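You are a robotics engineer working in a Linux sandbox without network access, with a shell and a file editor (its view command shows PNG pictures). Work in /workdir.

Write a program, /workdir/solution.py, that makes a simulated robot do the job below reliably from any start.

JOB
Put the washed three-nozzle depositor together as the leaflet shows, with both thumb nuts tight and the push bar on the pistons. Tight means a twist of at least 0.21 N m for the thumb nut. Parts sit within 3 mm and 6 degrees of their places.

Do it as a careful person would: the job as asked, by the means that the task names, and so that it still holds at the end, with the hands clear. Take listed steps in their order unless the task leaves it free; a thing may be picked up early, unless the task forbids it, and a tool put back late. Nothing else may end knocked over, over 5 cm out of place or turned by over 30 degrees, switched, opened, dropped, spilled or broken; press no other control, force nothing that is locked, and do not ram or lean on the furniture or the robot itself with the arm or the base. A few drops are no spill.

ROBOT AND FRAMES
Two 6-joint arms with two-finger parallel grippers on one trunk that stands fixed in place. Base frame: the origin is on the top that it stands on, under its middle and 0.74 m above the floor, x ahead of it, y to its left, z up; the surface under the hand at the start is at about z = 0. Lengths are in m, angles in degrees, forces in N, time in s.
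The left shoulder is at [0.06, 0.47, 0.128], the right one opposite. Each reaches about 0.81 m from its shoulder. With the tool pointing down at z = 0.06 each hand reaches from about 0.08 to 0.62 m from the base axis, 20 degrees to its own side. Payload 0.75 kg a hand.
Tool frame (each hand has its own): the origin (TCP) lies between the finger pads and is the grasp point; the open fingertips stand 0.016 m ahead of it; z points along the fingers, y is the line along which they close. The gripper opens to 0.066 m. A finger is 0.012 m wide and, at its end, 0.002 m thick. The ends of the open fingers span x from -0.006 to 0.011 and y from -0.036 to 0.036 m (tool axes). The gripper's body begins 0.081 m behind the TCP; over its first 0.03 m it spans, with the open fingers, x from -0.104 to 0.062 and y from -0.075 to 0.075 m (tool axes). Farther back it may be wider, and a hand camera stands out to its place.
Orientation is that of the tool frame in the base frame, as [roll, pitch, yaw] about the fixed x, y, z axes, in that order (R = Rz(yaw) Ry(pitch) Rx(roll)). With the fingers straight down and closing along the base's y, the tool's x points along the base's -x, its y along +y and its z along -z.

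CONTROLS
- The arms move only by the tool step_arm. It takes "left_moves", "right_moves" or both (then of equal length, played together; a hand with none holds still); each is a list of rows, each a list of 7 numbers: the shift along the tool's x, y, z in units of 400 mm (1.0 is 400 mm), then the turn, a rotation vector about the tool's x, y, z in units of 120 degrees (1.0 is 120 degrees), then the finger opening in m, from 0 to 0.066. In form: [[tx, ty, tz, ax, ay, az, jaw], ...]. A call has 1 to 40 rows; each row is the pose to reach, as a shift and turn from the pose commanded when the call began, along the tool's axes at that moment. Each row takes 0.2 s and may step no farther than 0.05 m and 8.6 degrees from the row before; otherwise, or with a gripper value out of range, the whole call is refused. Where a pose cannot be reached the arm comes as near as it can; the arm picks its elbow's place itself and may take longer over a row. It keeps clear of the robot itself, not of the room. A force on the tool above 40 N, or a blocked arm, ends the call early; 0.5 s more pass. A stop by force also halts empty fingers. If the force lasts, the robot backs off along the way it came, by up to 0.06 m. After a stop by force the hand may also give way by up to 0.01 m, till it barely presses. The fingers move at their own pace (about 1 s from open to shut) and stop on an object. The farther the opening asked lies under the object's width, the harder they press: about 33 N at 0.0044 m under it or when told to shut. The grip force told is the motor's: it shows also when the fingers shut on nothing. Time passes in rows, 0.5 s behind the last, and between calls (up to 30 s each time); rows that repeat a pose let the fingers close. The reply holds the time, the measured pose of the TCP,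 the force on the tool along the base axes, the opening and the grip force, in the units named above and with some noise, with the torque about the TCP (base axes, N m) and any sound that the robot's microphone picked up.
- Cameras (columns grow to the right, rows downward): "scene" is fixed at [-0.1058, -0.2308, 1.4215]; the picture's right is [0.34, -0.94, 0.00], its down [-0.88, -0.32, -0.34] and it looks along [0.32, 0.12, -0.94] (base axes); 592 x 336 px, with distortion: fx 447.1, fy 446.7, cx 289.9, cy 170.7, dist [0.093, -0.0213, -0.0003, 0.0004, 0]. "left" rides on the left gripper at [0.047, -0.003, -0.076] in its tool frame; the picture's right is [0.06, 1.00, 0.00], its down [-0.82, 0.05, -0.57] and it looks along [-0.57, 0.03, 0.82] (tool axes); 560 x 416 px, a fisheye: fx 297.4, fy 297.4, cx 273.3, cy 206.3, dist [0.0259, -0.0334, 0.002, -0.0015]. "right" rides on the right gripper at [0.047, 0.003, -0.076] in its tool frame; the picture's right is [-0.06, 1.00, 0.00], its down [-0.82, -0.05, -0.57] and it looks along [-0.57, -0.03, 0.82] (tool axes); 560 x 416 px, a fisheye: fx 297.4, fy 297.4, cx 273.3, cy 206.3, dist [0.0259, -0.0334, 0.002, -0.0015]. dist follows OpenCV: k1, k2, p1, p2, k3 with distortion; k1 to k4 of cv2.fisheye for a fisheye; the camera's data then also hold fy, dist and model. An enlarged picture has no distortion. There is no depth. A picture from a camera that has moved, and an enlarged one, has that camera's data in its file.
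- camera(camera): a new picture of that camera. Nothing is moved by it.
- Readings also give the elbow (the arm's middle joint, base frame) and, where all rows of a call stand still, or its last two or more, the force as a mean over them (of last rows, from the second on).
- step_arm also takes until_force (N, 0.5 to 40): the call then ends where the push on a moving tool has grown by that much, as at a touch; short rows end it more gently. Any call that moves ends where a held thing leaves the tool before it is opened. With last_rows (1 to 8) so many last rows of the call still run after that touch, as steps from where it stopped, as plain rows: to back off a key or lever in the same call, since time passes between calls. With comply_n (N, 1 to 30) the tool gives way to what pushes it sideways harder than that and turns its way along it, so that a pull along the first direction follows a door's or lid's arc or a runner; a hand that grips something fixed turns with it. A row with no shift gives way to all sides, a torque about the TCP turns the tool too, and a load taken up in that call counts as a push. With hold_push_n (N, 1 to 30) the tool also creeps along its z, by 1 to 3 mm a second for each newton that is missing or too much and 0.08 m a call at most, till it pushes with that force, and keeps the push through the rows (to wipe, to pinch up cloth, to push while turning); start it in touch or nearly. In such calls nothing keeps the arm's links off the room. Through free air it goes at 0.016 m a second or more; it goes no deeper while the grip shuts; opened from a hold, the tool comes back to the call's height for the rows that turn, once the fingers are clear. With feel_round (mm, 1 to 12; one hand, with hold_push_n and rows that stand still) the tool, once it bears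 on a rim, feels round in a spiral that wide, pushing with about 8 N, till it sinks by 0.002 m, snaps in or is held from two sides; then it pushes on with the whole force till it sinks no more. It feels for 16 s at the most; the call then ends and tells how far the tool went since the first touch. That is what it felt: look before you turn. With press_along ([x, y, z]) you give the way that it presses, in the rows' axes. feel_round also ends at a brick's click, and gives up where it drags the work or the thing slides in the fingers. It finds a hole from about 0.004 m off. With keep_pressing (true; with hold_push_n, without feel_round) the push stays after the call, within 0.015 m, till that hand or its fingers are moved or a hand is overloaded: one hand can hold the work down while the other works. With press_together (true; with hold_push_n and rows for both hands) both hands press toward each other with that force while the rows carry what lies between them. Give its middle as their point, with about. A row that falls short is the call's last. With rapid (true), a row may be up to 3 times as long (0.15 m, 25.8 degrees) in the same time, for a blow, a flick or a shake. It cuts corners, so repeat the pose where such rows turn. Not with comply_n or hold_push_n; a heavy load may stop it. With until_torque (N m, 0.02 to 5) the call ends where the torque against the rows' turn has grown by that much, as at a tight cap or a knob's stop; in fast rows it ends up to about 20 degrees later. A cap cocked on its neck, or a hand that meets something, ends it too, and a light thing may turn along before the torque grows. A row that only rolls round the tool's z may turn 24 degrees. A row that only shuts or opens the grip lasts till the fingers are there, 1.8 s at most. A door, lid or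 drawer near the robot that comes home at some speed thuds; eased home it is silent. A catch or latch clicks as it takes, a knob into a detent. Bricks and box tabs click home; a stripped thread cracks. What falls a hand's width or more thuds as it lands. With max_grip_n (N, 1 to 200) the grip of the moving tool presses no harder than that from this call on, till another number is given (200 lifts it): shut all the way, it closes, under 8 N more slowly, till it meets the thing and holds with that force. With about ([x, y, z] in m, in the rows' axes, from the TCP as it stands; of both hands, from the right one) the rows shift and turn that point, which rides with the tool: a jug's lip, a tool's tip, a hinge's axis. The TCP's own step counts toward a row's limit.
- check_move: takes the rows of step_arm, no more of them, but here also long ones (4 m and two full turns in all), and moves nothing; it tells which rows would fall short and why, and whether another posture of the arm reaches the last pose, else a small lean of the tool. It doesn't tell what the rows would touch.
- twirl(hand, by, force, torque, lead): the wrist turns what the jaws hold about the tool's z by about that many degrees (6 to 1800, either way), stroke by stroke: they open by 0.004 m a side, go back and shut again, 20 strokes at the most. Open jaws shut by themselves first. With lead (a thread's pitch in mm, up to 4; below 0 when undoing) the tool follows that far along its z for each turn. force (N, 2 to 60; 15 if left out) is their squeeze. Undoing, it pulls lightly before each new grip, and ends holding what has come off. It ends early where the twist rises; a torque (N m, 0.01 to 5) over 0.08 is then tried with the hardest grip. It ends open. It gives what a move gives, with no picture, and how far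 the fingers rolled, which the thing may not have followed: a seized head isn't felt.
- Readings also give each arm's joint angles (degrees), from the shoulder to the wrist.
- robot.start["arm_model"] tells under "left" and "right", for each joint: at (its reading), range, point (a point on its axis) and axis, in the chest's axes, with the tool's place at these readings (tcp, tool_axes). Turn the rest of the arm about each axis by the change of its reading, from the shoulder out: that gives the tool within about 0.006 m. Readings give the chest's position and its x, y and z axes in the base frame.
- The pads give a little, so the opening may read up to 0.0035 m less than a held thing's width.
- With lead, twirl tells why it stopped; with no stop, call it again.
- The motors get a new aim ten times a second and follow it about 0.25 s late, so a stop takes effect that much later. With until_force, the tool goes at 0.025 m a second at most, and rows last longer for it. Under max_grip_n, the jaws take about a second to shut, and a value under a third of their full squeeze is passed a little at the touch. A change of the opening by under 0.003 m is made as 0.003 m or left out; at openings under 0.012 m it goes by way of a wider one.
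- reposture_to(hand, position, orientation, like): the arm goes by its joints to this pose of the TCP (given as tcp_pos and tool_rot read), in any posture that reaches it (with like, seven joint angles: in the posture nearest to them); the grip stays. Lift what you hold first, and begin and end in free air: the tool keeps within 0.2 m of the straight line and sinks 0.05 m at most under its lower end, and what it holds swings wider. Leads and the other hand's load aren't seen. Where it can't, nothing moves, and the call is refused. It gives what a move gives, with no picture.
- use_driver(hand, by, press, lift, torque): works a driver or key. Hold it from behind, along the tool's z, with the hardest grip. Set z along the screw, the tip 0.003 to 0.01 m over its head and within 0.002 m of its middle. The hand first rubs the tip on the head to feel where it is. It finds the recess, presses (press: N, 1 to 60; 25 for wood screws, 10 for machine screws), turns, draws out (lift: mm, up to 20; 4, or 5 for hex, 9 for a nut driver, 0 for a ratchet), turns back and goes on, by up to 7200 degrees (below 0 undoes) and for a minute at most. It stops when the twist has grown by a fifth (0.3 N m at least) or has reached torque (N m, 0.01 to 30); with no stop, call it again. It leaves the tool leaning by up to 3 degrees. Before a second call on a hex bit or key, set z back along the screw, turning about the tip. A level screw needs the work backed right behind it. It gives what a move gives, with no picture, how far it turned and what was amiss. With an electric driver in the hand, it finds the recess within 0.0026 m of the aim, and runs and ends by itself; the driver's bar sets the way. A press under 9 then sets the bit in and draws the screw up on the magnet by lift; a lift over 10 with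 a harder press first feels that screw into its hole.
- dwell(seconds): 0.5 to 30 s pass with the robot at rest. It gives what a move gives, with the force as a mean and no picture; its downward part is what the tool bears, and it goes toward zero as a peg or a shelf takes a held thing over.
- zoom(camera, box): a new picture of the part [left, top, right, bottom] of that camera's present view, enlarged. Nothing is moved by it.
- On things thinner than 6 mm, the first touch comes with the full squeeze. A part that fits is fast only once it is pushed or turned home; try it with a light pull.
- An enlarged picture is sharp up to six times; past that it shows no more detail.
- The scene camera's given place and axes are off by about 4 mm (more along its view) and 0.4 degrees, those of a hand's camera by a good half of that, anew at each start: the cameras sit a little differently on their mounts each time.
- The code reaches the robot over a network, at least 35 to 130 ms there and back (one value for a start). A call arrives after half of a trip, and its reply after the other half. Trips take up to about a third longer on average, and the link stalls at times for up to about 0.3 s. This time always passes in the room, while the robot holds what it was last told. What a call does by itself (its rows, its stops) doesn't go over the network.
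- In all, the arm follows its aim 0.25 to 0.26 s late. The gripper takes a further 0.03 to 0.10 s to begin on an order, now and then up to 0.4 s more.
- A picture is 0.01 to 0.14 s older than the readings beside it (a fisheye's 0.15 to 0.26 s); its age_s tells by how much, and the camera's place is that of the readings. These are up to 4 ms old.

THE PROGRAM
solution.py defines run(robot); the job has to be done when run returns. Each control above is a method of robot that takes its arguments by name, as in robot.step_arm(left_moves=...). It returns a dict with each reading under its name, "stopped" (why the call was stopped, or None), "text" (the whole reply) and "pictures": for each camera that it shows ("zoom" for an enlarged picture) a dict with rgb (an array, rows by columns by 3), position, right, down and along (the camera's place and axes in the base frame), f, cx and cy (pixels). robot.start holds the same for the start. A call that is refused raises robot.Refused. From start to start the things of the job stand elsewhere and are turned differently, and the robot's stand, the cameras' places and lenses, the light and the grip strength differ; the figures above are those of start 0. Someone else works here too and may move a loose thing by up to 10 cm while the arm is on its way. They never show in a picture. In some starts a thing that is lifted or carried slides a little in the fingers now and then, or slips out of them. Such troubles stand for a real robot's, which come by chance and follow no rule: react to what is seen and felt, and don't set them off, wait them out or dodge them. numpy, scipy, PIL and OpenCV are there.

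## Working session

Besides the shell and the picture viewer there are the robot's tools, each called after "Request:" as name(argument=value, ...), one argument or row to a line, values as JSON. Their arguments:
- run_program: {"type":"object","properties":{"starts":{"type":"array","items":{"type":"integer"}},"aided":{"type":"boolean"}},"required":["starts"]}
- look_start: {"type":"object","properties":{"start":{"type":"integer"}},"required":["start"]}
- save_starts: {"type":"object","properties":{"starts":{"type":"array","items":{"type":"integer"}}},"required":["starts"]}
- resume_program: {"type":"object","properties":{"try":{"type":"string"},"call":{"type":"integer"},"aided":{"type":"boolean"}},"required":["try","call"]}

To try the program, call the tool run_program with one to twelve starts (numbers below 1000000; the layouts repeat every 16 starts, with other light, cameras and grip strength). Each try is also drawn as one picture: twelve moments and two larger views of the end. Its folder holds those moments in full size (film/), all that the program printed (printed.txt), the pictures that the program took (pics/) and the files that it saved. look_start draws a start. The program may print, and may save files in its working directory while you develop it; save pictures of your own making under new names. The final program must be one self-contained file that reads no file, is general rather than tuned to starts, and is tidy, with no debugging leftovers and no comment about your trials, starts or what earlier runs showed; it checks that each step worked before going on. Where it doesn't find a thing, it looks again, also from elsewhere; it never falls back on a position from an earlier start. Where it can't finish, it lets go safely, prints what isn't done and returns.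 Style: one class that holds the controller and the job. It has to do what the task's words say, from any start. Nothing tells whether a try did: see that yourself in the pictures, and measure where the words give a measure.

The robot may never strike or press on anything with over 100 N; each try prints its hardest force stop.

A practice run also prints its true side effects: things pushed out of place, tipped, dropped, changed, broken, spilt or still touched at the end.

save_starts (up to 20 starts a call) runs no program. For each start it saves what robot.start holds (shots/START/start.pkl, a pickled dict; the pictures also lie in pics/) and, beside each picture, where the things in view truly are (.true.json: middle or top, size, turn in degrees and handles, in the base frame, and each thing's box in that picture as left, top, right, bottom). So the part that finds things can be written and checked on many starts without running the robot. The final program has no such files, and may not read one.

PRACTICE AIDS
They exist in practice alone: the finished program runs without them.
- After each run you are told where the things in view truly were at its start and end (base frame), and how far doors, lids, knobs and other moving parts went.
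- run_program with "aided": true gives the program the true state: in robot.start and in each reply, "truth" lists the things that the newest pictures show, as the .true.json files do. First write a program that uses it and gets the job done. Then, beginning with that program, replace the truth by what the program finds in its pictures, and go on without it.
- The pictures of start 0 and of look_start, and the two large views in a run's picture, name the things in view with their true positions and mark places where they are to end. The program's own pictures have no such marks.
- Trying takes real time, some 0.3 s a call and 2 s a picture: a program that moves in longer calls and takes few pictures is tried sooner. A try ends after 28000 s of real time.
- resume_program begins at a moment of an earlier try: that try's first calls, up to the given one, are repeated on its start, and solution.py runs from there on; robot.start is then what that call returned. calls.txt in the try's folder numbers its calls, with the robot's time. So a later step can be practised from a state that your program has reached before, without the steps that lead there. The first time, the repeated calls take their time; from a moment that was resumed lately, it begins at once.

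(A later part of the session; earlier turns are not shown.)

```bash
cd /workdir && cat dev/a_geom.py dev/b_parts.py dev/c_vision.py
```

```text
import functools
import itertools

import cv2
import numpy as np
from scipy.spatial import ConvexHull
from scipy.spatial.transform import Rotation

MM = 0.001
DEG = np.pi / 180
X, Y, Z = np.eye(3)


class Record:
    def __init__(self, **fields):
        self.__dict__.update(fields)


class Setback(Exception):
    """Something went otherwise than planned: the job has to take stock before it goes on."""


# ---------------------------------------------------------------- poses

def unit(v):
    v = np.asarray(v, float)
    return v / np.maximum(np.linalg.norm(v, axis=-1, keepdims=True), 1e-12)


def turn(vector):
    return cv2.Rodrigues(np.asarray(vector, float))[0]


def turn_vector(R):
    return Rotation.from_matrix(R).as_rotvec()


def pose(p=(0, 0, 0), R=np.eye(3)):
    T = np.eye(4)
    T[:3, :3], T[:3, 3] = R, p
    return T


def inverse(T):
    return pose(-T[:3, :3].T @ T[:3, 3], T[:3, :3].T)


def apply(T, points):
    return np.asarray(points, float) @ T[:3, :3].T + T[:3, 3]


def shifted(T, offset):
    return pose(T[:3, 3] + offset, T[:3, :3])


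def nudged(T, step):
    """T moved by step[:3] and turned about its own origin by step[3:], both in the outer axes."""
    return pose(T[:3, 3] + step[:3], turn(step[3:]) @ T[:3, :3])


def step_between(A, B):
    """The step with nudged(A, step) == B."""
    return np.r_[B[:3, 3] - A[:3, 3], turn_vector(B[:3, :3] @ A[:3, :3].T)]


def carried(a, b):
    """Takes a body's step about the point a to the same step about the point b."""
    rates = np.eye(6)
    rates[:3, 3:] = np.cross(np.eye(3), b - a).T
    return rates


def swing(a, b):
    """The shortest rotation that takes direction a to direction b."""
    axis = np.cross(a, b)
    if np.linalg.norm(axis) < 1e-9:
        axis = 1e-9 * unit(np.cross(a, X if abs(a[0]) < 0.9 else Y))
    return turn(unit(axis) * np.arctan2(np.linalg.norm(axis), np.dot(a, b)))


def angle(a, b):
    return float(np.arctan2(np.linalg.norm(np.cross(a, b)), np.dot(a, b)))


def flat_pose(x, y, yaw, z=0.0):
    return pose((x, y, z), turn(Z * yaw))


def yaw_of(T):
    return float(np.arctan2(T[1, 0], T[0, 0]))


# ---------------------------------------------------------------- shapes (drawn in mm)
# A shape is a table of short edge pieces, for fitting to pictures, and a list of convex
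# solids, for occlusion and clearance. A row of the table holds the piece's middle, its
# span, the normals of its two faces, the direction out of its ink, the ink, and whether
# it shows as an outline, as a crease or as both.

ANY, RED, BLUE, DARK, WHITE = range(5)
OUTLINE, CREASE = 1, 2


def edge_rows(a, b, n1, n2, out, ink, shows, spacing=2.5):
    count = np.ceil(np.linalg.norm(b - a, axis=1) / spacing - 0.013).astype(int).clip(0)
    i = np.repeat(np.arange(len(a)), count)
    along = (np.arange(len(i)) - (np.cumsum(count) - count)[i] + 0.5) / count[i]
    return np.column_stack([(a[i] + (b - a)[i] * along[:, None]) * MM, (b - a)[i] / count[i, None] * MM,
                            n1[i], n2[i], unit(out[i]), np.full(len(i), ink), np.full(len(i), shows)])


def rounded_rectangle(half_x, half_y, radius, centre=(0, 0)):
    a = np.concatenate([np.linspace(k, k + 1, 7) for k in range(4)]) * np.pi / 2
    normal = np.column_stack([np.cos(a), np.sin(a)])
    corner = np.repeat([[1, 1], [-1, 1], [-1, -1], [1, -1]], 7, axis=0) * [half_x - radius, half_y - radius]
    return corner + radius * normal + centre, normal


def circle(centre=(0, 0), hole=False, sides=48):
    """An outline of no size: the offsets of a profile round it are radii (negative ones for a hole)."""
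    a = np.arange(sides) * 2 * np.pi / sides
    return np.tile(np.asarray(centre, float), (sides, 1)), np.column_stack([np.cos(a), np.sin(a)]) * (-1 if hole else 1)


def sweep(outline, profile, ink=ANY, creases=(), hidden=(), spacing=2.5):
    """Edges of a wall with the profile [(offset, z), ...], from the bottom up, drawn round an outline."""
    points, normal = outline
    profile = np.asarray(profile, float)
    rings = [np.column_stack([points + offset * normal, np.full(len(points), z)]) for offset, z in profile]
    slopes = np.vstack([[1, 0], unit(np.diff(profile, axis=0)), [-1, 0]])
    between = unit(normal + np.roll(normal, -1, axis=0))
    faces = [np.column_stack([dz * between, np.full(len(points), -dr)]) for dr, dz in slopes]
    rows = []
    for k, ring in enumerate(rings):
        convex = slopes[k, 0] * slopes[k + 1, 1] - slopes[k, 1] * slopes[k + 1, 0] > 0
        piece = (ring, np.roll(ring, -1, axis=0), faces[k], faces[k + 1], faces[k] + faces[k + 1])
        if convex and k not in hidden:
            rows.append(edge_rows(*piece, ink, OUTLINE, spacing))
        if k in creases:
            rows.append(edge_rows(*piece, ANY, CREASE, spacing))
        if k and profile[k, 1] - profile[k - 1, 1] > 2 and np.cross(np.r_[ring[1, :2] - ring[0, :2], 0], faces[k][0])[2] < 0:
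            before = np.roll(faces[k], 1, axis=0)
            rows.append(edge_rows(rings[k - 1], ring, before, faces[k], before + faces[k], ink, OUTLINE, spacing))
    return np.vstack(rows)


def painted(radius, z, out, ink, facing=None):
    """The border of a painted band on a cylinder (out: +1 or -1 along z), or of a disc facing up."""
    radial = np.column_stack([circle()[1], np.zeros(48)])
    ring = radial * radius + Z * z
    between = unit(radial + np.roll(radial, -1, axis=0))
    normal = between if facing is None else np.tile(facing, (48, 1))
    away = np.tile(Z * out, (48, 1)) if facing is None else between * out
    return edge_rows(ring, np.roll(ring, -1, axis=0), normal, normal, away, ink, CREASE)


def polyhedron(corners, ink=ANY, shows=OUTLINE, spacing=2.5):
    corners = np.asarray(corners, float)
    hull = ConvexHull(corners)
    normals = hull.equations[:, :3]
    found = [(*np.delete(hull.simplices[i], k), i, j) for i in range(len(normals))
             for k, j in enumerate(hull.neighbors[i]) if i < j and normals[i] @ normals[j] < 0.9999]
    a, b, i, j = np.array(found).T
    return edge_rows(corners[a], corners[b], normals[i], normals[j], normals[i] + normals[j], ink, shows, spacing)


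def solid(corners, holes=(), opaque=True):
    """A convex solid; holes are (x, y, radius) of bores along z."""
    corners = np.asarray(corners, float) * MM
    planes = np.unique(ConvexHull(corners).equations.round(7), axis=0)
    centre = (corners.min(axis=0) + corners.max(axis=0)) / 2
    return Record(planes=planes, corners=corners, holes=np.reshape(holes, (-1, 3)) * MM, opaque=opaque,
                  centre=centre, radius=np.linalg.norm(corners - centre, axis=1).max())


def box(xs, ys, zs):
    return list(itertools.product(xs, ys, zs))


def cone(r0, z0, r1, z1, centre=(0, 0), sides=16):
    ring = circle(sides=sides)[1]
    return np.vstack([np.column_stack([ring * r + centre, np.full(sides, z)]) for r, z in ((r0, z0), (r1, z1))])


def slab(half_x, half_y, radius, z0, z1, centre=(0, 0)):
    points = rounded_rectangle(half_x, half_y, radius, centre)[0].reshape(4, 7, 2)[:, ::3].reshape(-1, 2)
    return [(x, y, z) for x, y in points for z in (z0, z1)]


def shape(name, edges, solids, round=False, rough=0.12):
    corners = np.vstack([part.corners for part in solids])
    return Record(name=name, edges=np.vstack(edges), solids=solids, round=round, rough=rough * MM, corners=corners, height=corners[:, 2].max())


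def bevelled(z0, z1, bevel):
    return [(-bevel, z0), (0, z0 + bevel), (0, z1 - bevel), (-bevel, z1)]


def bore(radius, z0, z1, chamfer):
    return [(-radius - chamfer, z0), (-radius, z0 + chamfer), (-radius, z1 - chamfer), (-radius - chamfer, z1)]



# ---------------------------------------------------------------- the parts
# Each stands on its origin, with z up, as it does in the finished depositor.

SEATS = (-56.0, 0.0, 56.0)
STUDS = (-102.3, 102.3)
DECK, STUD_TOP, BOARD_TOP = 62.0, 171.0, 8.0


def frame_shape():
    holes = [(x, 0, 12.4) for x in SEATS]
    edges = [sweep(rounded_rectangle(116, 28.4, 3.6), bevelled(53, DECK, 0.6))]
    edges += [sweep(circle((x, 0), True, 24), [(-13.3, 53), (-13.3, DECK)], creases=(1,)) for x in SEATS]
    solids = [solid(slab(116, 28.4, 3.6, 53, DECK), holes)]
    for x in STUDS:
        leg = [(x + a, b * half, z) for a in (-5.9, 5.9) for b in (-1, 1) for half, z in ((50, 11), (26.5, 53))]
        edges += [sweep(rounded_rectangle(13.2, 70, 2, (x, 0)), bevelled(0, 11, 1)), polyhedron(leg),
                  sweep(circle((x, 0)), [(4, DECK + 5), (4, STUD_TOP - 1.9), (3, STUD_TOP)], hidden=(0,))]
        solids += [solid(slab(13.2, 70, 2, 0, 11, (x, 0))), solid(leg), solid(cone(4, DECK, 4, STUD_TOP, (x, 0))),
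                   solid(cone(7.5, DECK, 7.5, DECK + 5, (x, 0)))]
    return shape("frame", edges, solids)


def plate_shape():
    holes = [(x, 0, 16.2) for x in SEATS] + [(x, 0, 4.9) for x in STUDS]
    edges = [sweep(rounded_rectangle(116, 26, 7.7), bevelled(0, 8, 0.5), RED)]
    edges += [sweep(circle((x, 0), True, 24), bore(r, 0, 8, 1), RED, creases=(3,)) for x, _, r in holes]
    return shape("clamp plate", edges, [solid(slab(116, 26, 7.7, 0, 8), holes)])


def bar_shape():
    edges = [sweep(rounded_rectangle(82, 14, 10), bevelled(0, 14, 0.8), DARK)]
    edges += [sweep(circle((x, 0), True, 24), bore(4.6, 0, 14, 1.5), DARK, creases=(3,)) for x in SEATS]
    return shape("push bar", edges, [solid(slab(82, 14, 10, 0, 14), [(x, 0, 4.6) for x in SEATS])])


def nozzle_shape():
    edges = [sweep(circle(), [(5.4, 0), (11.6, 30)], hidden=(1,)),
             sweep(circle(), [(15, 30), (15, 40), (13, 44)], creases=(2,)), painted(9, 44, 1, ANY, Z)]
    solids = [solid(cone(15, 30, 15, 40)), solid(cone(15, 40, 13, 44)), solid(cone(5.4, 0, 11.6, 30))]
    return shape("nozzle", edges, solids, round=True)


def barrel_shape():
    edges = [sweep(circle(), [(19.2, 0), (20, 0.8), (20, 79.2), (19.2, 80)]),
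             painted(17.4, 0, 1, ANY, -Z), painted(17.4, 80, 1, ANY, Z)]
    for low, high in ((1.8, 6.8), (19.5, 20.5), (39.5, 40.5), (59.5, 60.5), (73.2, 78.2)):
        edges += [painted(20, low, -1, RED), painted(20, high, 1, RED)]
    return shape("barrel", edges, [solid(cone(20, 0, 20, 80), [(0, 0, 15.5)])], round=True)


def piston_shape():
    edges = [sweep(circle(), [(13, 0), (15, 2.5), (15, 15.2), (13.8, 16.2)]),
             painted(15, 8.3, -1, RED), painted(15, 9.9, 1, RED),
             sweep(circle(), [(7, 16.2), (7, 115)], hidden=(0,)),
             sweep(circle(), [(4, 115), (4, 129.3), (1.5, 133)], hidden=(0,))]
    solids = [solid(cone(15, 0, 15, 16)), solid(cone(7, 16, 7, 115)), solid(cone(4, 115, 3.5, 132))]
    return shape("piston", edges, solids, round=True)


def nut_shape():
    edges = [sweep(circle(), [(13.3, 4.5), (14.6, 5.8), (14.6, 15.7), (13.3, 17)], DARK),
             sweep(circle(), [(8, 0), (8, 5)], DARK, hidden=(1,)),
             sweep(circle(hole=True), [(-4.2, 0), (-4.2, 17)], creases=(1,), hidden=(0, 1))]
    return shape("thumb nut", edges, [solid(cone(15, 5, 15, 17)), solid(cone(8, 0, 8, 5))], round=True, rough=0.45)


RACK = [(x, -12.0) for x in (-61.7, 0, 61.7)]


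def left_drainer_shape():
    edges = [sweep(rounded_rectangle(100, 110, 12), bevelled(0, BOARD_TOP, 1), BLUE),
             sweep(rounded_rectangle(95, 21, 2, (0, -12)), bevelled(42, 48, 0.7))]
    solids = [solid(slab(100, 110, 12, 0, BOARD_TOP)), solid(slab(95, 21, 2, 42, 48, (0, -12)), [(x, y, 12.4) for x, y in RACK])]
    solids += [solid(box((x - 4, x + 4), (-33, 9), (BOARD_TOP, 42))) for x in (-91, 91)]
    solids += [solid(cone(3.5, BOARD_TOP, 3.5, 16, (x, -78))) for x in (-40, 40)]
    for x in (-67, 0, 67):
        edges.append(sweep(circle((x, 68), False, 24), [(14.5, BOARD_TOP), (14.5, 13), (12.5, 16)], hidden=(0,), creases=(2,)))
        solids.append(solid(cone(14.5, BOARD_TOP, 14.5, 16, (x, 68))))
    return shape("barrel drainer", edges, solids)


def right_drainer_shape():
    edges = [sweep(rounded_rectangle(125, 110, 12), bevelled(0, BOARD_TOP, 1), BLUE)]
    solids = [solid(slab(125, 110, 12, 0, BOARD_TOP))]
    for x in (-70, 0, 70):
        edges.append(sweep(circle((x, 72), False, 24), [(19, BOARD_TOP), (19, 18)], hidden=(0,), creases=(1,)))
        solids.append(solid(cone(19, BOARD_TOP, 19, 18, (x, 72)), [(x, 72, 16)]))
    return shape("piston drainer", edges, solids)


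def leaflet_shape():
    corners = [(x, y, z) for x in (-210, 210) for y, z in ((-93, 0), (59, 266), (61, 264), (-90, 0))]
    return shape("leaflet", [polyhedron(corners)], [solid(corners + box((-210, 210), (97,), (0,)))])


FRAME, PLATE, BAR = frame_shape(), plate_shape(), bar_shape()
NOZZLE, BARREL, PISTON, NUT = nozzle_shape(), barrel_shape(), piston_shape(), nut_shape()
LEFT_DRAINER, RIGHT_DRAINER, LEAFLET = left_drainer_shape(), right_drainer_shape(), leaflet_shape()

# The hand, in the tool's axes. A finger's y is counted from its gripping plane.
TIP, PAD_MIDDLE, WIDE_OPEN = 16.0, 3.4, 66.0
FINGER = [box((-1.3, 8.3), (0, 2.2), (TIP,)) + box((-19, 18), (5, 25), (-33,)),
          box((-19, 18), (5, 25), (-33,)) + box((-24, 29), (6, 26), (-46, -58)) + box((-20, 20), (8, 42), (-81,))]
FINGER_OUTLINE = [((8.55, 2.23, TIP), (16.33, 21.51, -25), (1, 1, 1)), ((8.1, 0, TIP), (-1.3, 0, TIP), (0, -1, 1)),
                  ((-1.3, 0, TIP), (-23.6, 6.24, -45), (-1, -1, 0))]


@functools.lru_cache(maxsize=64)
def hand_shape(opening):
    """What a hand's camera sees of its own hand at an opening in mm."""
    edges, solids = [], [solid(box((-22, 22), (-75, 75), (-115, -71)))]
    for side in (-1, 1):
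        solids += [solid((np.array(piece) + Y * opening / 2) * (1, side, 1)) for piece in FINGER]
        a, b, out = np.array(FINGER_OUTLINE).transpose(1, 0, 2)
        a, b = (a + 0.1 * (b - a) + Y * opening / 2) * (1, side, 1), (b - 0.1 * (b - a) + Y * opening / 2) * (1, side, 1)
        out = out * (1, side, 1)
        edges.append(edge_rows(a, b, out, -out, out, DARK, OUTLINE, 1.0))
    return shape("hand", edges, solids)


@functools.lru_cache(maxsize=64)
def hand_balls(opening):
    """Balls that fill the hand at an opening in mm: rows of x, y, z, radius and the gap that each should keep."""
    balls = [(x, y, -93, 14) for x in (-8, 8) for y in (-63, -42, -21, 0, 21, 42, 63)]
    balls += [(x, y, z, 22) for x, z in ((-45, -115), (-80, -117), (-104, -123)) for y in (-6, 6)]
    balls += [(44, 0, -92, 18)] + [(0, 0, z, 35) for z in (-140, -170, -200)]
    for side, depth in itertools.product((-1, 1), (1.1, 4, 8, 13, 20, 28, 38, 49, 62, 74, 88)):
        low_x, high_x, low_y, high_y = (np.interp(depth, (0, 49, 62, 74, 88), bound) for bound in (
            (-1.3, -19, -24, -24, -20), (8.3, 18, 29, 29, 20), (0, 5, 6, 6, 8), (2.2, 25, 26, 26, 34)))
        radius = min((high_y - low_y) / 2, 6)
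        balls += [(x, side * (opening / 2 + y), TIP - depth, radius)
                  for x in np.linspace(low_x + radius, high_x - radius, 3) for y in {low_y + radius, high_y - radius}]
    balls = np.unique(np.round(balls, 3), axis=0)
    return np.column_stack([balls, np.interp(TIP - balls[:, 2], (0, 30, 100, 200), (1.5, 2.5, 5, 12))]) * MM

# ---------------------------------------------------------------- pictures

INKS = np.array([[0, 0, 0], [0.7, -1.4, 0.7], [-0.6, 0, 0.6], [-1 / 3, -1 / 3, -1 / 3], [0.4, 0.2, 0.4]], np.float32)


def view_of(picture):
    """An enlarged (pinhole) picture, brought to a common brightness."""
    rgb = picture["rgb"].astype(np.float32)
    rgb *= 170 / np.clip(np.percentile(rgb[::4, ::4].mean(axis=2), 85), 90, 230)
    return Record(rgb=cv2.GaussianBlur(rgb, (0, 0), 0.8), f=picture["f"], fields={},
                  centre=np.array([picture["cx"], picture["cy"]]) - 0.5, size=np.array(rgb.shape[1::-1]))


def project(view, camera, points):
    local = (points - camera[:3, 3]) @ camera[:3, :3]
    return local[..., :2] / np.maximum(local[..., 2:], 1e-4) * view.f + view.centre, local[..., 2]


def rays(view, camera, pixels):
    pixels = np.asarray(pixels, float)
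    return unit(np.concatenate([(pixels - view.centre) / view.f, np.ones_like(pixels[..., :1])], -1)) @ camera[:3, :3].T


def blocked(eye, points, bodies):
    """Which points are hidden from the eye by the solids of these (pose, solids) pairs."""
    hidden = np.zeros(len(points), bool)
    for T, solids in bodies:
        start = (eye - T[:3, 3]) @ T[:3, :3]
        span = (points - eye) @ T[:3, :3]
        length = np.linalg.norm(span, axis=1)
        way = span / length[:, None]
        for part in solids:
            to_centre = part.centre - start
            near = np.flatnonzero(~hidden & (to_centre @ to_centre - (way @ to_centre).clip(0, length) ** 2 < part.radius ** 2))
            if not (part.opaque and len(near)):
                continue
            rate = way[near] @ part.planes[:, :3].T
            rate[np.abs(rate) < 1e-9] = 1e-9
            at = -(part.planes[:, :3] @ start + part.planes[:, 3] + 0.3 * MM) / rate
            enter = np.where(rate < 0, at, 0).max(axis=1)
            leave = np.minimum(np.where(rate > 0, at, 9).min(axis=1), length[near] - 2 * MM)
            hit = enter < leave
            for x, y, radius in part.holes:
                hit &= np.maximum(*(np.linalg.norm(start[:2] + way[near, :2] * t[:, None] - (x, y), axis=1)
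                                    for t in (enter, leave))) > radius + 0.3 * MM
            hidden[near[hit]] = True
    return hidden


def visible_edges(view, camera, T, edges, bodies, pitch=5.0, most=420):
    """The rows of an edge table that show in the view, thinned out, and a weight for each."""
    sight = unit((camera[:3, 3] - T[:3, 3]) @ T[:3, :3] - edges[:, :3])
    f1, f2 = (sight * edges[:, 6:9]).sum(axis=1), (sight * edges[:, 9:12]).sum(axis=1)
    shows = edges[:, 16].astype(int)
    index = np.flatnonzero((f1 * f2 < 0) & (shows & OUTLINE > 0) | (np.minimum(f1, f2) > 0.1) & (shows & CREASE > 0))
    points = apply(T, edges[index, :3])
    at, depth = project(view, camera, points)
    keep = (depth > 0.01) & (at > 3).all(axis=1) & (at < view.size - 4).all(axis=1)
    keep[keep] = ~blocked(camera[:3, 3], points[keep], bodies)
    index, at = index[keep], at[keep]
    length = np.linalg.norm(project(view, camera, apply(T, edges[index, :3] + edges[index, 3:6]))[0] - at, axis=1)
    share = np.minimum(length / max(pitch, length.sum() / most), 1)
    index = index[np.diff(np.floor(np.cumsum(share) + 0.5), prepend=0) > 0]
    return index


def edge_normals(view, camera, T, rows):
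    """Places, pixels and outward normals in the picture of edge rows."""
    points = apply(T, rows[:, :3])
    at = project(view, camera, points)[0]
    along = unit(project(view, camera, points + 0.01 * rows[:, 3:6] @ T[:3, :3].T)[0] - at)
    out = project(view, camera, points + 0.1 * MM * rows[:, 12:15] @ T[:3, :3].T)[0] - at
    normal = along[:, ::-1] * [1, -1]
    return points, at, normal * np.where((normal * out).sum(axis=1) < 0, -1, 1)[:, None]


def direction_fields(view, blur):
    """For each ink, at half size: where edges run which way, as cosine and sine of twice the angle."""
    if 0 not in view.fields:
        gx, gy = (cv2.Sobel(view.rgb, cv2.CV_32F, *order, scale=1 / 8) for order in ((1, 0), (0, 1)))
        layers = []
        for ink, mix in enumerate(INKS):
            if ink in (RED, BLUE):
                x, y = gx @ mix, gy @ mix
                xx, xy, yy = x * x, x * y, y * y
            else:
                if ink != ANY:
                    layers.append(layers[ANY])
                    continue
                mean = np.full(3, 1 / 3, np.float32)
                xx, xy, yy = (gx * gx) @ mean, (gx * gy) @ mean, (gy * gy) @ mean
            norm = xx + yy + 30
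            layers.append(cv2.resize(np.dstack([(xx - yy) / norm, 2 * xy / norm]), None, fx=0.5, fy=0.5, interpolation=cv2.INTER_AREA))
        view.fields[0] = layers
    if blur not in view.fields:
        padded = [cv2.copyMakeBorder(cv2.GaussianBlur(layer, (0, 0), blur / 2), 1, 1, 1, 1, cv2.BORDER_CONSTANT, value=0)
                  for layer in view.fields[0]]
        view.fields[blur] = np.stack(padded) * np.float32(np.hypot(1, blur / 2))
    return view.fields[blur]


def edge_agreement(view, pixels, normal, ink, blur):
    """How well edges of the picture lie at the pixels (..., n, 2) and across the normals."""
    fields = direction_fields(view, blur)
    rows, columns = fields.shape[1:3]
    u = np.clip(pixels[..., 0] * 0.5 + 1.25, 0, columns - 1).astype(np.int32)
    v = np.clip(pixels[..., 1] * 0.5 + 1.25, 0, rows - 1).astype(np.int32)
    found = fields.reshape(-1, 2).view(np.complex64)[:, 0].take((ink * rows + v) * columns + u)
    nx, ny = normal[..., 0].astype(np.float32), normal[..., 1].astype(np.float32)
    return found.real * (nx * nx - ny * ny) + found.imag * (2 * nx * ny)


def edge_profiles(view, at, normal, ink, reach):
    """Strength of an edge of the right ink at each step along the normals, and its exact place where it peaks."""
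    steps = np.arange(-reach - 2, reach + 3, dtype=np.float32)
    line = at[:, None] + normal[:, None] * steps[:, None]
    along = normal[:, None, ::-1] * [1, -1]
    colour = sum(cv2.remap(view.rgb, (line + k * along).astype(np.float32), None, cv2.INTER_LINEAR,
                           borderMode=cv2.BORDER_REPLICATE) for k in (-1.5, 0, 1.5)) / 3
    change = (colour[:, 2:] - colour[:, :-2]) / 2
    strength = np.where((ink == ANY)[:, None], np.sqrt((change ** 2).mean(axis=2)),
                        -np.einsum("nsc,nc->ns", change, INKS[ink]))
    before, here, after = strength[:, :-2], strength[:, 1:-1], strength[:, 2:]
    peak = (here > before) & (here >= after) & (here > 1.2)
    place = steps[2:-2] + np.where(peak, 0.5 * (before - after) / np.minimum(before - 2 * here + after, -1e-6), 0)
    return np.where(peak, here ** 2 / (here ** 2 + 16), 0), place



def pixel_rates(view, camera, origin, points):
    """How the pixels of points move (n, 2, 6) with a step of the body that carries them."""
    local = (points - camera[:3, 3]) @ camera[:3, :3]
    slope = local[:, :2] / local[:, 2:]
    shift = (camera[:3, :2].T - slope[:, :, None] * camera[:3, 2]) * (view.f / local[:, 2, None, None])
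    return np.concatenate([shift, np.cross((points - origin)[:, None], shift)], axis=2)


def root_of(covariance):
    values, vectors = np.linalg.eigh(covariance)
    return vectors * np.sqrt(values.clip(1e-14))


def searched(view, camera, T, rows, root, rng):
    """The likeliest pose round T, as a step in units of the root of its covariance."""
    points, at, normal = edge_normals(view, camera, T, rows)
    rates = (pixel_rates(view, camera, T[:3, 3], points) @ root).astype(np.float32)
    across = np.einsum("na,nak->nk", normal, rates)
    stiffness = across.T @ across / len(rows)
    spread = np.sqrt(np.trace(stiffness))
    if spread < 1.2:
        return np.zeros(6)
    at, ink = at.astype(np.float32), rows[:, 15].astype(np.int32)
    blurs = [blur for blur in (10, 10, 5, 5) if blur < 0.8 * spread] + [2.5, 2.5]
    tries = rng.normal(size=(int(np.clip(spread * 150, 500, 5000)), 6)) * 1.2
    for blur in blurs:
        pixels = at + (tries.astype(np.float32) @ rates.reshape(-1, 6).T).reshape(len(tries), -1, 2)
        score = edge_agreement(view, pixels, normal, ink, blur).mean(axis=1) - 0.004 * (tries ** 2).sum(axis=1)
        best = tries[np.argsort(-score)[:int(6 * blur)]]
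        scatter = root_of(np.linalg.inv(stiffness / (0.4 * blur) ** 2 + 4 * np.eye(6)))
        children = np.repeat(best, 24, axis=0)
        tries = np.vstack([best, children + rng.normal(size=children.shape) @ scatter.T])
    return best[0]


def fit(view, camera, guess, covariance, form, bodies, rng):
    """The pose of a shape in a view, from a guess of that covariance; None if too little of it shows."""
    def shown(T, most):
        return form.edges[visible_edges(view, camera, T, form.edges, bodies + [(T, form.solids)], most=most)]

    rows = shown(guess, 140)
    if len(rows) < 10:
        return None
    root = root_of(covariance)
    step = searched(view, camera, guess, rows, root, rng)
    for reach, sigma, anew in ((6, 3.0, True), (4, 2.0, False), (3, 1.2, True), (3, 1.0, False), (3, 0.9, False)):
        T = nudged(guess, root @ step)
        rows = shown(T, 400) if anew else rows
        if len(rows) < 10:
            return None
        points, at, normal = edge_normals(view, camera, T, rows)
        rough = form.rough * view.f / np.median(project(view, camera, points)[1])
        reach, sigma = reach + int(2 * rough), np.hypot(sigma, rough)
        strength, place = edge_profiles(view, at, normal, rows[:, 15].astype(int), reach)
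        weights = strength * np.exp(-0.5 * (place / sigma) ** 2)
        weight, miss = weights.max(axis=1), place[np.arange(len(rows)), weights.argmax(axis=1)]
        rates = np.einsum("na,nak->nk", normal, pixel_rates(view, camera, T[:3, 3], points))
        weighed = rates.T * weight / (2 * sigma ** 2)
        information, pull = weighed @ rates, weighed @ miss
        step = step + np.linalg.solve(root.T @ information @ root + np.eye(6), root.T @ pull - step)
    return Record(pose=nudged(guess, root @ step), seen_at=T, information=information, pull=pull,
                  support=weight.mean(), count=len(rows), surprise=np.linalg.norm(step))


def camera_pose(picture):
    u, _, vt = np.linalg.svd(np.column_stack([picture["right"], picture["down"], picture["along"]]))
    return pose(picture["position"], u @ vt)


def zoom_box(lens, middle, half):
    """A strip of a fisheye picture whose enlargement, a square as wide as the strip, is that window of slopes."""
    ends = np.array([middle - (half, 0), middle + (half, 0)])
    radius = np.maximum(np.linalg.norm(ends, axis=1, keepdims=True), 1e-6)
    pixels = ends / radius * np.arctan(radius) * lens["f"] + (lens["cx"], lens["cy"])
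    height, width = lens["rgb"].shape[:2]
    row = np.clip(pixels[:, 1].mean(), 12, height - 12)
    left = np.clip(pixels[0, 0], 0, width - 100)
    return [int(left), int(row - 12), int(np.clip(pixels[1, 0], left + 100, width)), int(row + 12)]
```

```bash
cd /workdir && cat dev/d_arm.py dev/f_grips.py dev/g_core.py
```

```text
# ---------------------------------------------------------------- the arms
# Joints: waist, shoulder, elbow, forearm roll, wrist pitch, wrist roll. These functions take arrays of any shape.

UPPER_ARM, FOREARM, WRIST_TO_TOOL, KINK = 0.3059, 0.30, 0.20, 11.31 * DEG
LOWEST = np.array([-150, -95, 23, -168, 12, -170]) * DEG
HIGHEST = np.array([150, 66, 150, 168, 121, 170]) * DEG
TOOL_AXES = np.array([[0.0, 0, 1], [0, 1, 0], [-1, 0, 0]])
DOWN = np.diag([-1.0, 1, -1])
NO_MOVE = np.array([0.04, 0.08, 0.08, 0.1, 0.1, 0.15]) * DEG


def about(axis, angles):
    angles = np.asarray(angles, float)[..., None, None]
    cross = np.cross(np.eye(3), axis)
    return np.eye(3) + np.sin(angles) * cross + (1 - np.cos(angles)) * (cross @ cross)


def poses(p, R):
    T = np.zeros(np.broadcast_shapes(np.shape(p)[:-1], R.shape[:-2]) + (4, 4))
    T[..., :3, :3], T[..., :3, 3], T[..., 3, 3] = R, p, 1
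    return T


def linkage(shoulder, q):
    """The tool's pose, the elbow, the wrist and the joints' axes."""
    waist = about(Z, q[..., 0])
    elbow = shoulder + (waist @ about(Y, q[..., 1] + KINK))[..., 2] * UPPER_ARM
    forearm = waist @ about(Y, q[..., 1] + q[..., 2] - np.pi / 2) @ about(X, q[..., 3])
    wrist = elbow + forearm[..., 0] * FOREARM
    R = forearm @ about(Y, q[..., 4]) @ about(X, q[..., 5]) @ TOOL_AXES
    axes = np.stack([waist[..., 2], waist[..., 1], waist[..., 1], forearm[..., 0], forearm[..., 1], R[..., 2]], axis=-2)
    return Record(tool=poses(wrist + R[..., 2] * WRIST_TO_TOOL, R), elbow=elbow, wrist=wrist, axes=axes)


def joints_for(shoulder, T):
    """The joints that put the tool at T; beyond its reach the arm comes out straight, which is past its limits."""
    x, y, z = np.moveaxis(T[..., :3, 3] - T[..., :3, 2] * WRIST_TO_TOOL - shoulder, -1, 0)
    bend = np.arccos(np.clip((x * x + y * y + z * z - UPPER_ARM ** 2 - FOREARM ** 2) / (2 * UPPER_ARM * FOREARM), -1, 1))
    waist, elbow = np.arctan2(y, x), bend + KINK
    lean = np.arctan2(np.hypot(x, y), z) - np.arctan2(FOREARM * np.sin(bend), UPPER_ARM + FOREARM * np.cos(bend)) - KINK
    M = about(Y, np.pi / 2 - lean - elbow) @ about(Z, -waist) @ T[..., :3, :3] @ TOOL_AXES.T
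    return np.stack([waist, lean, elbow, np.arctan2(M[..., 1, 0], -M[..., 2, 0]), np.arccos(M[..., 0, 0].clip(-1, 1)),
                     np.arctan2(M[..., 0, 1], M[..., 0, 2])], axis=-1)


def gravity_torques(shoulder, arm):
    """What the arm's weight puts on each joint, in N m."""
    hand = arm.tool[..., :3, 3] - 0.1 * arm.tool[..., :3, 2] - 0.02 * arm.tool[..., :3, 0]
    upper, fore = 0.7 * arm.elbow + 0.3 * shoulder, 0.4 * arm.elbow + 0.6 * arm.wrist
    at_wrist = 0.9 * (hand - arm.wrist)
    at_elbow = 0.9 * (hand - arm.elbow) + 0.75 * (fore - arm.elbow)
    at_shoulder = 0.9 * (hand - shoulder) + 0.75 * (fore - shoulder) + 0.8 * (upper - shoulder)
    moments = np.stack([at_shoulder, at_shoulder, at_elbow, at_wrist, at_wrist, at_wrist], axis=-2)
    return (np.cross(moments, -9.8 * Z) * arm.axes).sum(axis=-1)


def friction_lag(shoulder, q):
    """How far each joint stays behind its command."""
    load = abs(gravity_torques(shoulder, linkage(shoulder, q))[1])
    return np.array([0.1, 0.42 + 0.08 * load, 0.42, 0.18, 0.24, 0.16]) * DEG


def strain(q):
    """A cost for postures near the joints' limits, infinite beyond them, and for a stretched arm, which is unsteady."""
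    room = np.minimum(q - LOWEST, HIGHEST - q)
    cost = ((1 - room / (np.array([10, 10, 22, 50, 16, 20]) * DEG)).clip(0) ** 2).sum(axis=-1)
    cost = cost + ((60 * DEG - q[..., 2]).clip(0) / (18 * DEG)) ** 2
    return np.where(room.min(axis=-1) < 0, np.inf, cost + 0.1 * q[..., 3] ** 2 + 0.02 * q[..., 5] ** 2)


def body_balls(shoulder, q, balls):
    """The balls of a hand, given in its tool's axes, and of its forearm, placed in the world."""
    arm = linkage(shoulder, q)
    centres = balls[:, :3] @ np.swapaxes(arm.tool[..., :3, :3], -1, -2) + arm.tool[..., None, :3, 3]
    along = np.linspace(0.15, 1, 6)[:, None]
    forearm = arm.wrist[..., None, :] * (1 - along) + arm.elbow[..., None, :] * along
    return np.concatenate([centres, forearm], axis=-2), np.vstack([balls[:, 3:], np.tile([0.035, 0.015], (6, 1))])


def gaps(points, T, form, within):
    """Distances from points to a shape, good where they are less than within."""
    local = (points.reshape(-1, 3) - T[:3, 3]) @ T[:3, :3]
    distance = np.full(len(local), 1.0)
    near = np.flatnonzero(((local > form.corners.min(axis=0) - within) & (local < form.corners.max(axis=0) + within)).all(axis=1))
    for part in form.solids if len(near) else ():
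        distance[near] = np.minimum(distance[near], (part.planes[:, :3] @ local[near].T + part.planes[:, 3:]).max(axis=0))
    return distance.reshape(points.shape[:-1])


def rows_needed(shoulder, a, b, shift, rotation):
    """Into how many steps the way between two postures must be cut to keep each under a shift and a rotation."""
    tools = linkage(shoulder, np.linspace(a, b, 5)).tool
    steps = np.array([step_between(A, B) for A, B in zip(tools, tools[1:])])
    return 1 + int(4 * max(np.linalg.norm(steps[:, :3], axis=1).max() / shift, np.linalg.norm(steps[:, 3:], axis=1).max() / rotation))


def rows_between(shoulder, a, b):
    return list(np.linspace(a, b, 1 + rows_needed(shoulder, a, b, 0.048, 8.4 * DEG))[1:])


def eased(a, b, shoulder):
    """Postures from a to b that slow down toward the end, where the arm would else cut the corner."""
    count = rows_needed(shoulder, a, b, 0.04, 7.6 * DEG)
    steps = np.r_[0.5, np.ones(count - 1), 0.4, 0.1]
    return [a + (b - a) * share for share in np.cumsum(steps) / steps.sum()]


# ---------------------------------------------------------------- ways to hold the parts

def grips_for(width, opening, top, pinches, tilts, offset=PAD_MIDDLE):
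    """Grips across a part's y. A pinch is (x, z) on the part, how deep it lies in the fingers, and a cost."""
    grips = []
    for (x, z, depth, cost), tilt in itertools.product(pinches, np.radians(tilts)):
        R = turn(Y * tilt) @ DOWN
        tool = pose((np.array([x, 0, z]) - R @ (offset, 0, TIP - depth)) * MM, R)
        back = depth + max((top - z) * np.cos(tilt), -z * np.cos(tilt)) + 0.5 * width * abs(np.sin(tilt)) + 10
        grips.append(Record(failures=0, tilt=tilt, tool=tool, pinch=np.array([offset, 0, TIP - depth]) * MM, back=back * MM,
                            width=width * MM, opening=opening * MM, cost=cost + 0.8 * tilt ** 2 - 0.1 * tilt))
    return grips


def balls_of(form):
    """Balls that stand for a carried part: its solids' middles and rims."""
    points = form.edges[:, :3]
    points = points[np.unique((points / 0.012).round(), axis=0, return_index=True)[1]]
    return np.column_stack([points, np.full(len(points), 2 * MM), np.full(len(points), 2 * MM)])


GRIPS = {
    "frame": grips_for(57, 66, 62, [(x, 56, 8, abs(x) / 100) for x in (-28, -14, 0, 14, 28)], (-30, -15, 0, 15, 30)),
    "nozzle": grips_for(30, 46, 44, [(0, 36, 4, 0), (0, 38, 3, 0.3)], range(-150, 151, 15)),
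    "barrel": grips_for(40, 58, 80, [(0, 64, 8, 0), (0, 48, 7, 0.2)], range(-90, 91, 15)),
    "clamp plate": grips_for(52, 66, 8, [(0, 4, 7, 0)], range(-40, 41, 10)),
    "thumb nut": grips_for(30, 46, 17, [(0, 11, 4, 0)], range(-150, 151, 15), offset=0),
    "piston": grips_for(14, 34, 132, [(0, 104, 8, 0), (0, 96, 4, 0.2), (0, 60, 4, 0.4)], range(-90, 91, 15)),
    "push bar": grips_for(28, 48, 14, [(0, 8, 6, 0)], range(-40, 41, 10)),
}
NUT_GRIP, PITCH, THREAD = 22 * MM, 1.25 * MM, 7.5 * MM
SNUG, TIGHT = 0.14, 0.35


def spins_of(form):
    """The turns about its own z that leave a shape as it was."""
    return poses(np.zeros(3), about(Z, np.radians(np.arange(0, 360, 15 if form.round else 180))))


def rests_of(form):
    """The poses in which a part can be set down on the table, with its middle over the origin."""
    tilts = {"nozzle": (90,), "thumb nut": (0, 90)}.get(form.name, (0,))
    rests = []
    for tilt in tilts:
        for heading in range(0, 360 if tilt else 1 if form.round else 180, 45):
            R = turn(Z * heading * DEG) @ turn(Y * tilt * DEG)
            rests.append(pose((*-R[:2, 2] * form.height / 2, -(form.corners @ R[2]).min()), R))
    return np.array(rests)


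def spread_of(shift, tilt):
    """A covariance from standard deviations in mm and degrees."""
    return np.diag(np.r_[np.broadcast_to(shift, 3) * MM, np.broadcast_to(tilt, 3) * DEG] ** 2)


def axial_pose(foot, axis):
    """The pose of a round part, with its x in the upright plane through its axis."""
    side = unit(np.cross(Z, axis)) if angle(axis, Z) % np.pi > 1e-3 else Y
    side = unit(side - axis * (side @ axis))
    return pose(foot, np.column_stack([np.cross(side, axis), side, axis]))


def squeezed(form, T, grip):
    """A part's pose in the tool's axes once the fingers have shut on it and drawn it to their middle."""
    pinched = apply(inverse(T), grip.pinch) * (not form.round, 0, 1)
    axis = T[:3, 2] if form.round else T[:3, 1]
    R = swing(axis, unit(axis * (1, 0, 1)) if form.round else Y * np.sign(axis[1])) @ T[:3, :3]
    return pose(apply(T, pinched) * (1, 0, 1) - R @ pinched, R)


# ---------------------------------------------------------------- the controller and the job

PILLARS = shape("robot", [np.zeros((0, 17))], [solid(cone(45, 0, 45, 700))] + [
    solid(cone(r, 0, r, z, (60, y))) for y in (-470, 470) for r, z in ((112, 22), (70, 160))])
MODEL_ERROR = spread_of(0.2, 0.1)
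DRIFT = spread_of(1.2, 0.25)
LANDMARKS = LEFT_DRAINER.name, RIGHT_DRAINER.name, FRAME.name
SEEN, WELL_SEEN = 0.36, 0.52
EMPTY = 3 * MM
RELAY = 1.5

# What goes on the frame, in order: the part, its places along the deck, its height there, and how far above that it enters.
LEAFLET_STEPS = [(NOZZLE, SEATS, 32, 30), (BARREL, SEATS, DECK, 14), (PLATE, (0,), 142, 29), (NUT, STUDS, 150, 21),
                 (PISTON, SEATS, 76, 74), (BAR, (0,), 191, 18)]


class DepositorJob:
    """One Kalman filter holds the errors of the arms and cameras and the poses of all things.

    A thing's pose is kept in its parent's axes: the world's, a tool's or the frame's.
    """

    def __init__(self, robot):
        self.robot = robot
        self.rng = np.random.default_rng(0)
        self.covariance = np.zeros((0, 0))
        self.nodes, self.things = [], []
        self.left, self.right = self.arms = [self.new_arm(name, robot.start) for name in ("left", "right")]
        self.at_rest = True
        self.frame, self.trouble = None, None
        self.seats = [Record(form=form, pose=pose(np.array([x, 0, z]) * MM), entry=entry * MM, on_frame=True, thing=None)
                      for form, places, z, entry in LEAFLET_STEPS for x in places]

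    # ------------------------------------------------------------ what is where

    def new_slot(self, covariance):
        start = len(self.covariance)
        self.covariance = np.pad(self.covariance, (0, len(covariance)))
        self.covariance[start:, start:] = covariance
        return slice(start, len(self.covariance))

    def new_node(self, form, T, covariance, parent=None):
        self.nodes.append(Record(slot=self.new_slot(covariance), form=form, pose=T, parent=parent))
        return self.nodes[-1]

    def new_arm(self, name, start):
        """Its errors are the joints' offsets, their sag under load, and a drift of the tool that is left over."""
        offsets, sag = np.array([1.3, 1.5, 1.5, 3, 2.5, 2.5]) * DEG, np.array([0, 0.1, 0.15, 0.5, 0.5, 0]) * DEG
        picture = start["pictures"][name]
        arm = Record(name=name, slot=self.new_slot(np.diag(np.r_[offsets ** 2, sag ** 2, np.diag(DRIFT)])), errors=np.zeros(18),
                     shoulder=np.add(start["chest position"], start["arm_model"][name]["point"][1]),
                     lag=np.zeros(6), jaw=WIDE_OPEN * MM, held=None, parked=False, lens=picture)
        self.read(arm, start)
        arm.q_seen = arm.aim = arm.q
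        arm.mount = inverse(linkage(arm.shoulder, arm.q).tool) @ camera_pose(picture)
        arm.camera = self.new_node(None, arm.mount, spread_of(2.5, 0.3), arm)
        arm.hand = self.new_node(hand_shape(WIDE_OPEN), np.eye(4), np.zeros((6, 6)), arm)
        return arm

    def new_thing(self, form, T, covariance):
        self.things.append(self.new_node(form, T, covariance))
        return self.things[-1]

    def assume(self, thing, T, covariance, parent=None):
        """Forget what was known of a thing and take it to be at T in its parent's axes."""
        thing.pose, thing.parent = T, parent
        self.covariance[thing.slot], self.covariance[:, thing.slot] = 0, 0
        self.covariance[thing.slot, thing.slot] = covariance

    def loosen(self, thing, slack):
        self.covariance[thing.slot, thing.slot] += slack

    def forget(self, thing):
        self.things.remove(thing)
        self.nodes.remove(thing)

    def true_joints(self, arm, q):
        return q + arm.errors[:6] + arm.errors[6:12] * gravity_torques(arm.shoulder, linkage(arm.shoulder, q))

    def joints(self, arm, T):
        """What the joints read when the tool is truly at T."""
        q = joints_for(arm.shoulder, poses(T[..., :3, 3] - arm.errors[12:15], turn(-arm.errors[15:]) @ T[..., :3, :3]))
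        beyond = q[..., 2:3] < KINK + 1e-6
        return np.where(beyond, q, 2 * q - self.true_joints(arm, q))

    def located(self, node):
        """The world pose of a tool or a thing, and how it steps with the filter's state."""
        rates = np.zeros((6, len(self.covariance)))
        if hasattr(node, "shoulder"):
            links = linkage(node.shoulder, self.true_joints(node, node.q))
            pivots = np.array([node.shoulder, node.shoulder, links.elbow] + [links.wrist] * 3)
            jacobian = np.vstack([np.cross(links.axes, links.tool[:3, 3] - pivots).T, links.axes.T])
            rates[:, node.slot] = np.hstack([jacobian, jacobian * gravity_torques(node.shoulder, links), np.eye(6)])
            return nudged(links.tool, node.errors[12:]), rates
        outer, rates = (np.eye(4), rates) if node.parent is None else self.located(node.parent)
        T = outer @ node.pose
        rates = carried(outer[:3, 3], T[:3, 3]) @ rates
        rates[:, node.slot] += np.kron(np.eye(2), outer[:3, :3])
        return T, rates

    def where(self, node):
        return self.located(node)[0]

    def seen_from(self, arm, thing):
        """The camera's pose, the thing's pose, and how the second steps against the first with the state."""
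        (camera, camera_rates), (T, rates) = self.located(arm.camera), self.located(thing)
        return camera, T, rates - carried(camera[:3, 3], T[:3, 3]) @ camera_rates

    def absorb(self, arm, thing, found):
        """Update the filter with a fit of the thing in a picture from this arm."""
        in_camera = inverse(self.where(arm.camera)) @ found.seen_at
        damping = np.linalg.inv(np.eye(6) + found.information @ MODEL_ERROR)
        information, pull = damping @ found.information, damping @ found.pull
        total = np.zeros(len(self.covariance))
        for _ in range(3):
            camera, T, rates = self.seen_from(arm, thing)
            reach = self.covariance @ rates.T
            gain = reach @ np.linalg.inv(np.eye(6) + information @ rates @ reach)
            change = gain @ (pull + information @ (step_between(T, camera @ in_camera) + rates @ total)) - total
            total += change
            for each in self.arms:
                each.errors += change[each.slot]
            for node in self.nodes:
                node.pose = nudged(node.pose, change[node.slot])
        self.covariance -= gain @ information @ reach.T
        self.covariance = (self.covariance + self.covariance.T) / 2

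    # ------------------------------------------------------------ looking

    def view(self, arm, points, margin=0.08):
        """An enlarged picture that holds the points, taken once the arm is still."""
        if not self.at_rest:
            self.take(self.robot.dwell(seconds=0.5))
            self.at_rest = True
        local = apply(inverse(self.where(arm.camera)), points)
        slopes = local[:, :2] / np.maximum(local[:, 2:], 0.02)
        low, high = np.maximum(slopes.min(axis=0), (-1.3, -1.6)), np.minimum(slopes.max(axis=0), (1.3, 0.8))
        box = zoom_box(arm.lens, (low + high) / 2, np.clip((high - low).max() / 2 + margin, max(0.22, 0.06 / local[:, 2].mean()), 1.1))
        picture = self.robot.zoom(camera=arm.name, box=box)["pictures"]["zoom"]
        arm.q = joints_for(arm.shoulder, camera_pose(picture) @ inverse(arm.mount))
        kept = np.exp(-(np.linalg.norm((arm.q - arm.q_seen) * (1, 1, 1, 0.5, 0.5, 0.3)) / 0.6) ** 2 - 0.002)
        drift = slice(arm.slot.stop - 6, arm.slot.stop)
        self.covariance[drift] *= kept
        self.covariance[:, drift] *= kept
        self.covariance[drift, drift] += (1 - kept ** 2) * DRIFT
        arm.errors[12:] *= kept
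        arm.q_seen = arm.q
        arm.hand.form = hand_shape(round(arm.opening / MM))
        return view_of(picture)

    def bodies(self, arm, but=None):
        return [(self.where(node), node.form.solids) for node in self.things + [arm.hand] if node is not but]

    def measure(self, view, arm, thing, slacks=(0,)):
        """Fit a thing in the view, letting it have shifted by each slack in turn till it fits well.

        Gives how well it fits, or None if too little of it is in sight.
        """
        camera, T, rates = self.seen_from(arm, thing)
        best, bodies = None, self.bodies(arm, thing)
        for slack in slacks:
            loosened = self.covariance.copy()
            loosened[thing.slot, thing.slot] += slack
            found = fit(view, camera, T, rates @ loosened @ rates.T + MODEL_ERROR, thing.form, bodies, self.rng)
            if found and (best is None or found.support > best[0].support + 0.06):
                best = found, loosened
            if best and best[0].support > WELL_SEEN:
                break
        if best and best[0].support > SEEN:
            self.covariance = best[1]
            self.absorb(arm, thing, best[0])
        return best and best[0].support

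    def slacks(self, thing):
        """How a thing may have shifted unseen: a little, or a good deal."""
        if thing.parent in self.arms:
            to_origin = carried(thing.grip.pinch, thing.pose[:3, 3])
            slack = to_origin @ spread_of((1, 0.2, 1), (0.4, 1.5, 0.4)) @ to_origin.T
            return 0.25 * slack, 4 * slack, 25 * slack, 100 * slack
        if thing.parent:
            slack = spread_of((0.1, 0.1, 0.3), 0.7 if thing.form is PISTON else 0.1)
        elif angle(thing.pose[:3, 2], Z) < 3 * DEG:
            slack = spread_of((1, 1, 0.3), (0.1, 0.1, 0.5))
        else:
            slack = spread_of((1, 1, 0.5), 1.2)
        return 0.25 * slack, 4 * slack, 36 * slack

    def look(self, arm, things, points=None):
        """Take a picture of the things and fit them in turn; tells for each whether it was seen."""
        if points is None:
            points = np.vstack([apply(self.where(thing), thing.form.corners) for thing in things])
        view = self.view(arm, points)
        for landmark in self.things:
            if landmark.form.name in LANDMARKS and landmark not in things and landmark.parent is None:
                self.measure(view, arm, landmark, (0.04 * self.slacks(landmark)[0],))
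        return [(self.measure(view, arm, thing, self.slacks(thing)) or 0) > SEEN for thing in things]

    # ------------------------------------------------------------ moving

    def read(self, arm, reply):
        R = Rotation.from_euler("xyz", reply[arm.name + "_tool_rot"], degrees=True).as_matrix()
        arm.q = joints_for(arm.shoulder, pose(reply[arm.name + "_tcp_pos"], R))
        arm.opening, arm.force = reply[arm.name + "_width"], np.array(reply[arm.name + "_force"])
        arm.twist = abs(R[:, 2] @ reply[arm.name + "_ft_torque"])

    def take(self, reply):
        for arm in self.arms:
            self.read(arm, reply)
        self.at_rest = False
        return reply["stopped"]

    def send(self, arm, moves, **options):
        """Command poses given in the axes of the last command; gives why the arm stopped, if it did."""
        rows = [[*map(float, T[:3, 3] / 0.4), *map(float, turn_vector(T[:3, :3]) / (120 * DEG)), arm.jaw] for T in moves]
        stopped = self.take(self.robot.step_arm(**{arm.name + "_moves": rows}, **options))
        arm.aim = joints_for(arm.shoulder, linkage(arm.shoulder, arm.aim).tool @ moves[-1])
        if stopped:
            arm.aim, arm.lag = arm.q, np.zeros(6)
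        if arm.held and arm.opening < EMPTY:
            raise Setback(f"the {arm.held.form.name} slipped out of the hand")
        return stopped

    def play(self, arm, path, afresh=True, **options):
        """Send the joints through the path, each led by its friction.

        Unless it starts afresh, what the command now lies beyond the arm is kept, as a push or a correction.
        """
        aims, lead, before = [arm.aim if afresh else arm.q + arm.lag], arm.lag, arm.q
        for q in path:
            moves = np.abs(q - before) > NO_MOVE
            lead = np.where(moves, np.sign(q - before) * friction_lag(arm.shoulder, q), lead)
            before = np.where(moves, q, before)
            aims += rows_between(arm.shoulder, aims[-1], before + lead)
        for first in range(0, len(aims) - 1, 40):
            tools = linkage(arm.shoulder, np.array(aims[first:first + 41])).tool
            stopped = self.send(arm, inverse(tools[0]) @ tools[1:], **options)
            if stopped:
                return stopped
        arm.lag = lead
        return None

    def line(self, arm, goal, step=0.008, **options):
        """Move the tool straight to its true goal."""
        start = self.where(arm)
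        way = step_between(start, goal)
        count = int(max(np.linalg.norm(way[:3]) / step, np.linalg.norm(way[3:]) / (3 * DEG))) + 1
        path = self.joints(arm, np.array([nudged(start, way * k / count) for k in range(count + 1)]))
        return self.play(arm, (path[1:] + arm.q - path[0]).clip(LOWEST - 4 * DEG, HIGHEST + 4 * DEG), **options)

    def settle(self, arm, goal, point, tolerance, tries=4):
        """Bring a point of the tool to where the goal has it, within a tolerance along each world axis."""
        for _ in range(tries):
            if (np.abs(apply(goal, point) - apply(self.where(arm), point)) < tolerance).all():
                return True
            self.line(arm, goal, afresh=False)
        return False

    def grip(self, arm, opening, force=200):
        arm.jaw = float(opening)
        self.send(arm, [np.eye(4)], max_grip_n=force)

    def clearance(self, arm, q, balls, extra=0.0, ignore=()):
        """For postures q: the gap to the table and to each thing, in units of the gap that should be kept."""
        centres, sizes = body_balls(arm.shoulder, self.true_joints(arm, q), balls)
        radius, wanted = sizes[:, 0], sizes[:, 1] + extra
        distances = [centres[..., 2], np.where(radius < 0.03, gaps(centres, np.eye(4), PILLARS, 0.09), 1)]
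        distances += [gaps(centres, self.where(thing), thing.form, 0.09) for thing in self.things
                      if thing.parent is not arm and thing not in ignore]
        return np.stack([((distance - radius) / wanted).min(axis=-1) for distance in distances], axis=-1)

    def raised(self, arm, q, level):
        """The posture with the tool lifted to that level, drawn in where the arm is too short for it."""
        T = linkage(arm.shoulder, q).tool
        if T[2, 3] >= level:
            return q
        T[2, 3] = level
        wrist = T[:3, 3] - T[:3, 2] * WRIST_TO_TOOL - arm.shoulder
        room = np.sqrt(max(0.597 ** 2 - wrist[2] ** 2, 0.01))
        T[:2, 3] -= wrist[:2] * max(0, 1 - room / np.linalg.norm(wrist[:2]))
        return joints_for(arm.shoulder, T).clip(LOWEST, HIGHEST)

    def travel(self, arm, goal):
        """Go to a posture over the top of whatever is in the way, with the other arm parked."""
        for other in self.arms:
            if other is not arm:
                self.park(other)
        self.pass_over(arm, goal)
        arm.parked = False

    def park(self, arm):
        if not arm.parked:
            self.pass_over(arm, self.joints(arm, pose((0.25, 0.96 * arm.shoulder[1], 0.3), DOWN)))
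            arm.parked = True

    def pass_over(self, arm, goal):
        balls = hand_balls(round(max(arm.opening, arm.jaw) / MM))
        if arm.held:
            load = balls_of(arm.held.form)
            balls = np.vstack([balls, np.column_stack([apply(arm.held.pose, load[:, :3]), load[:, 3:]])])
        best = None
        for level in (0, 0.1, 0.15, 0.2, 0.25, 0.3, 0.35, 0.4):
            corners = [arm.q, self.raised(arm, arm.q, level), self.raised(arm, goal, level), goal]
            legs = [np.linspace(a, b, 2 + int(np.abs(b - a).max() / (2 * DEG))) for a, b in zip(corners, corners[1:])]
            points = linkage(arm.shoulder, np.vstack(legs)).tool[:, :3, 3]
            from_ends = np.minimum(*(np.linalg.norm(points - points[k], axis=1) for k in (0, -1)))
            room = self.clearance(arm, np.vstack(legs), balls, np.minimum(0.25 * from_ends, 0.02)[:, None]).min(axis=1)
            score = min(room.min(), room[0], room[-1], 1) - level
            if best is None or score > best[0]:
                best = score, corners
            if room.min() >= min(room[0], room[-1], 1):
                break
        corners = best[1]
        path = [q for a, b in zip(corners, corners[1:]) if np.abs(b - a).max() > 0 for q in eased(a, b, arm.shoulder)]
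        stopped = self.play(arm, path) if path else None
        if stopped:
            raise Setback(f"the {arm.name} arm was stopped on its way: {stopped}")
        arm.aim = arm.q + arm.lag
```

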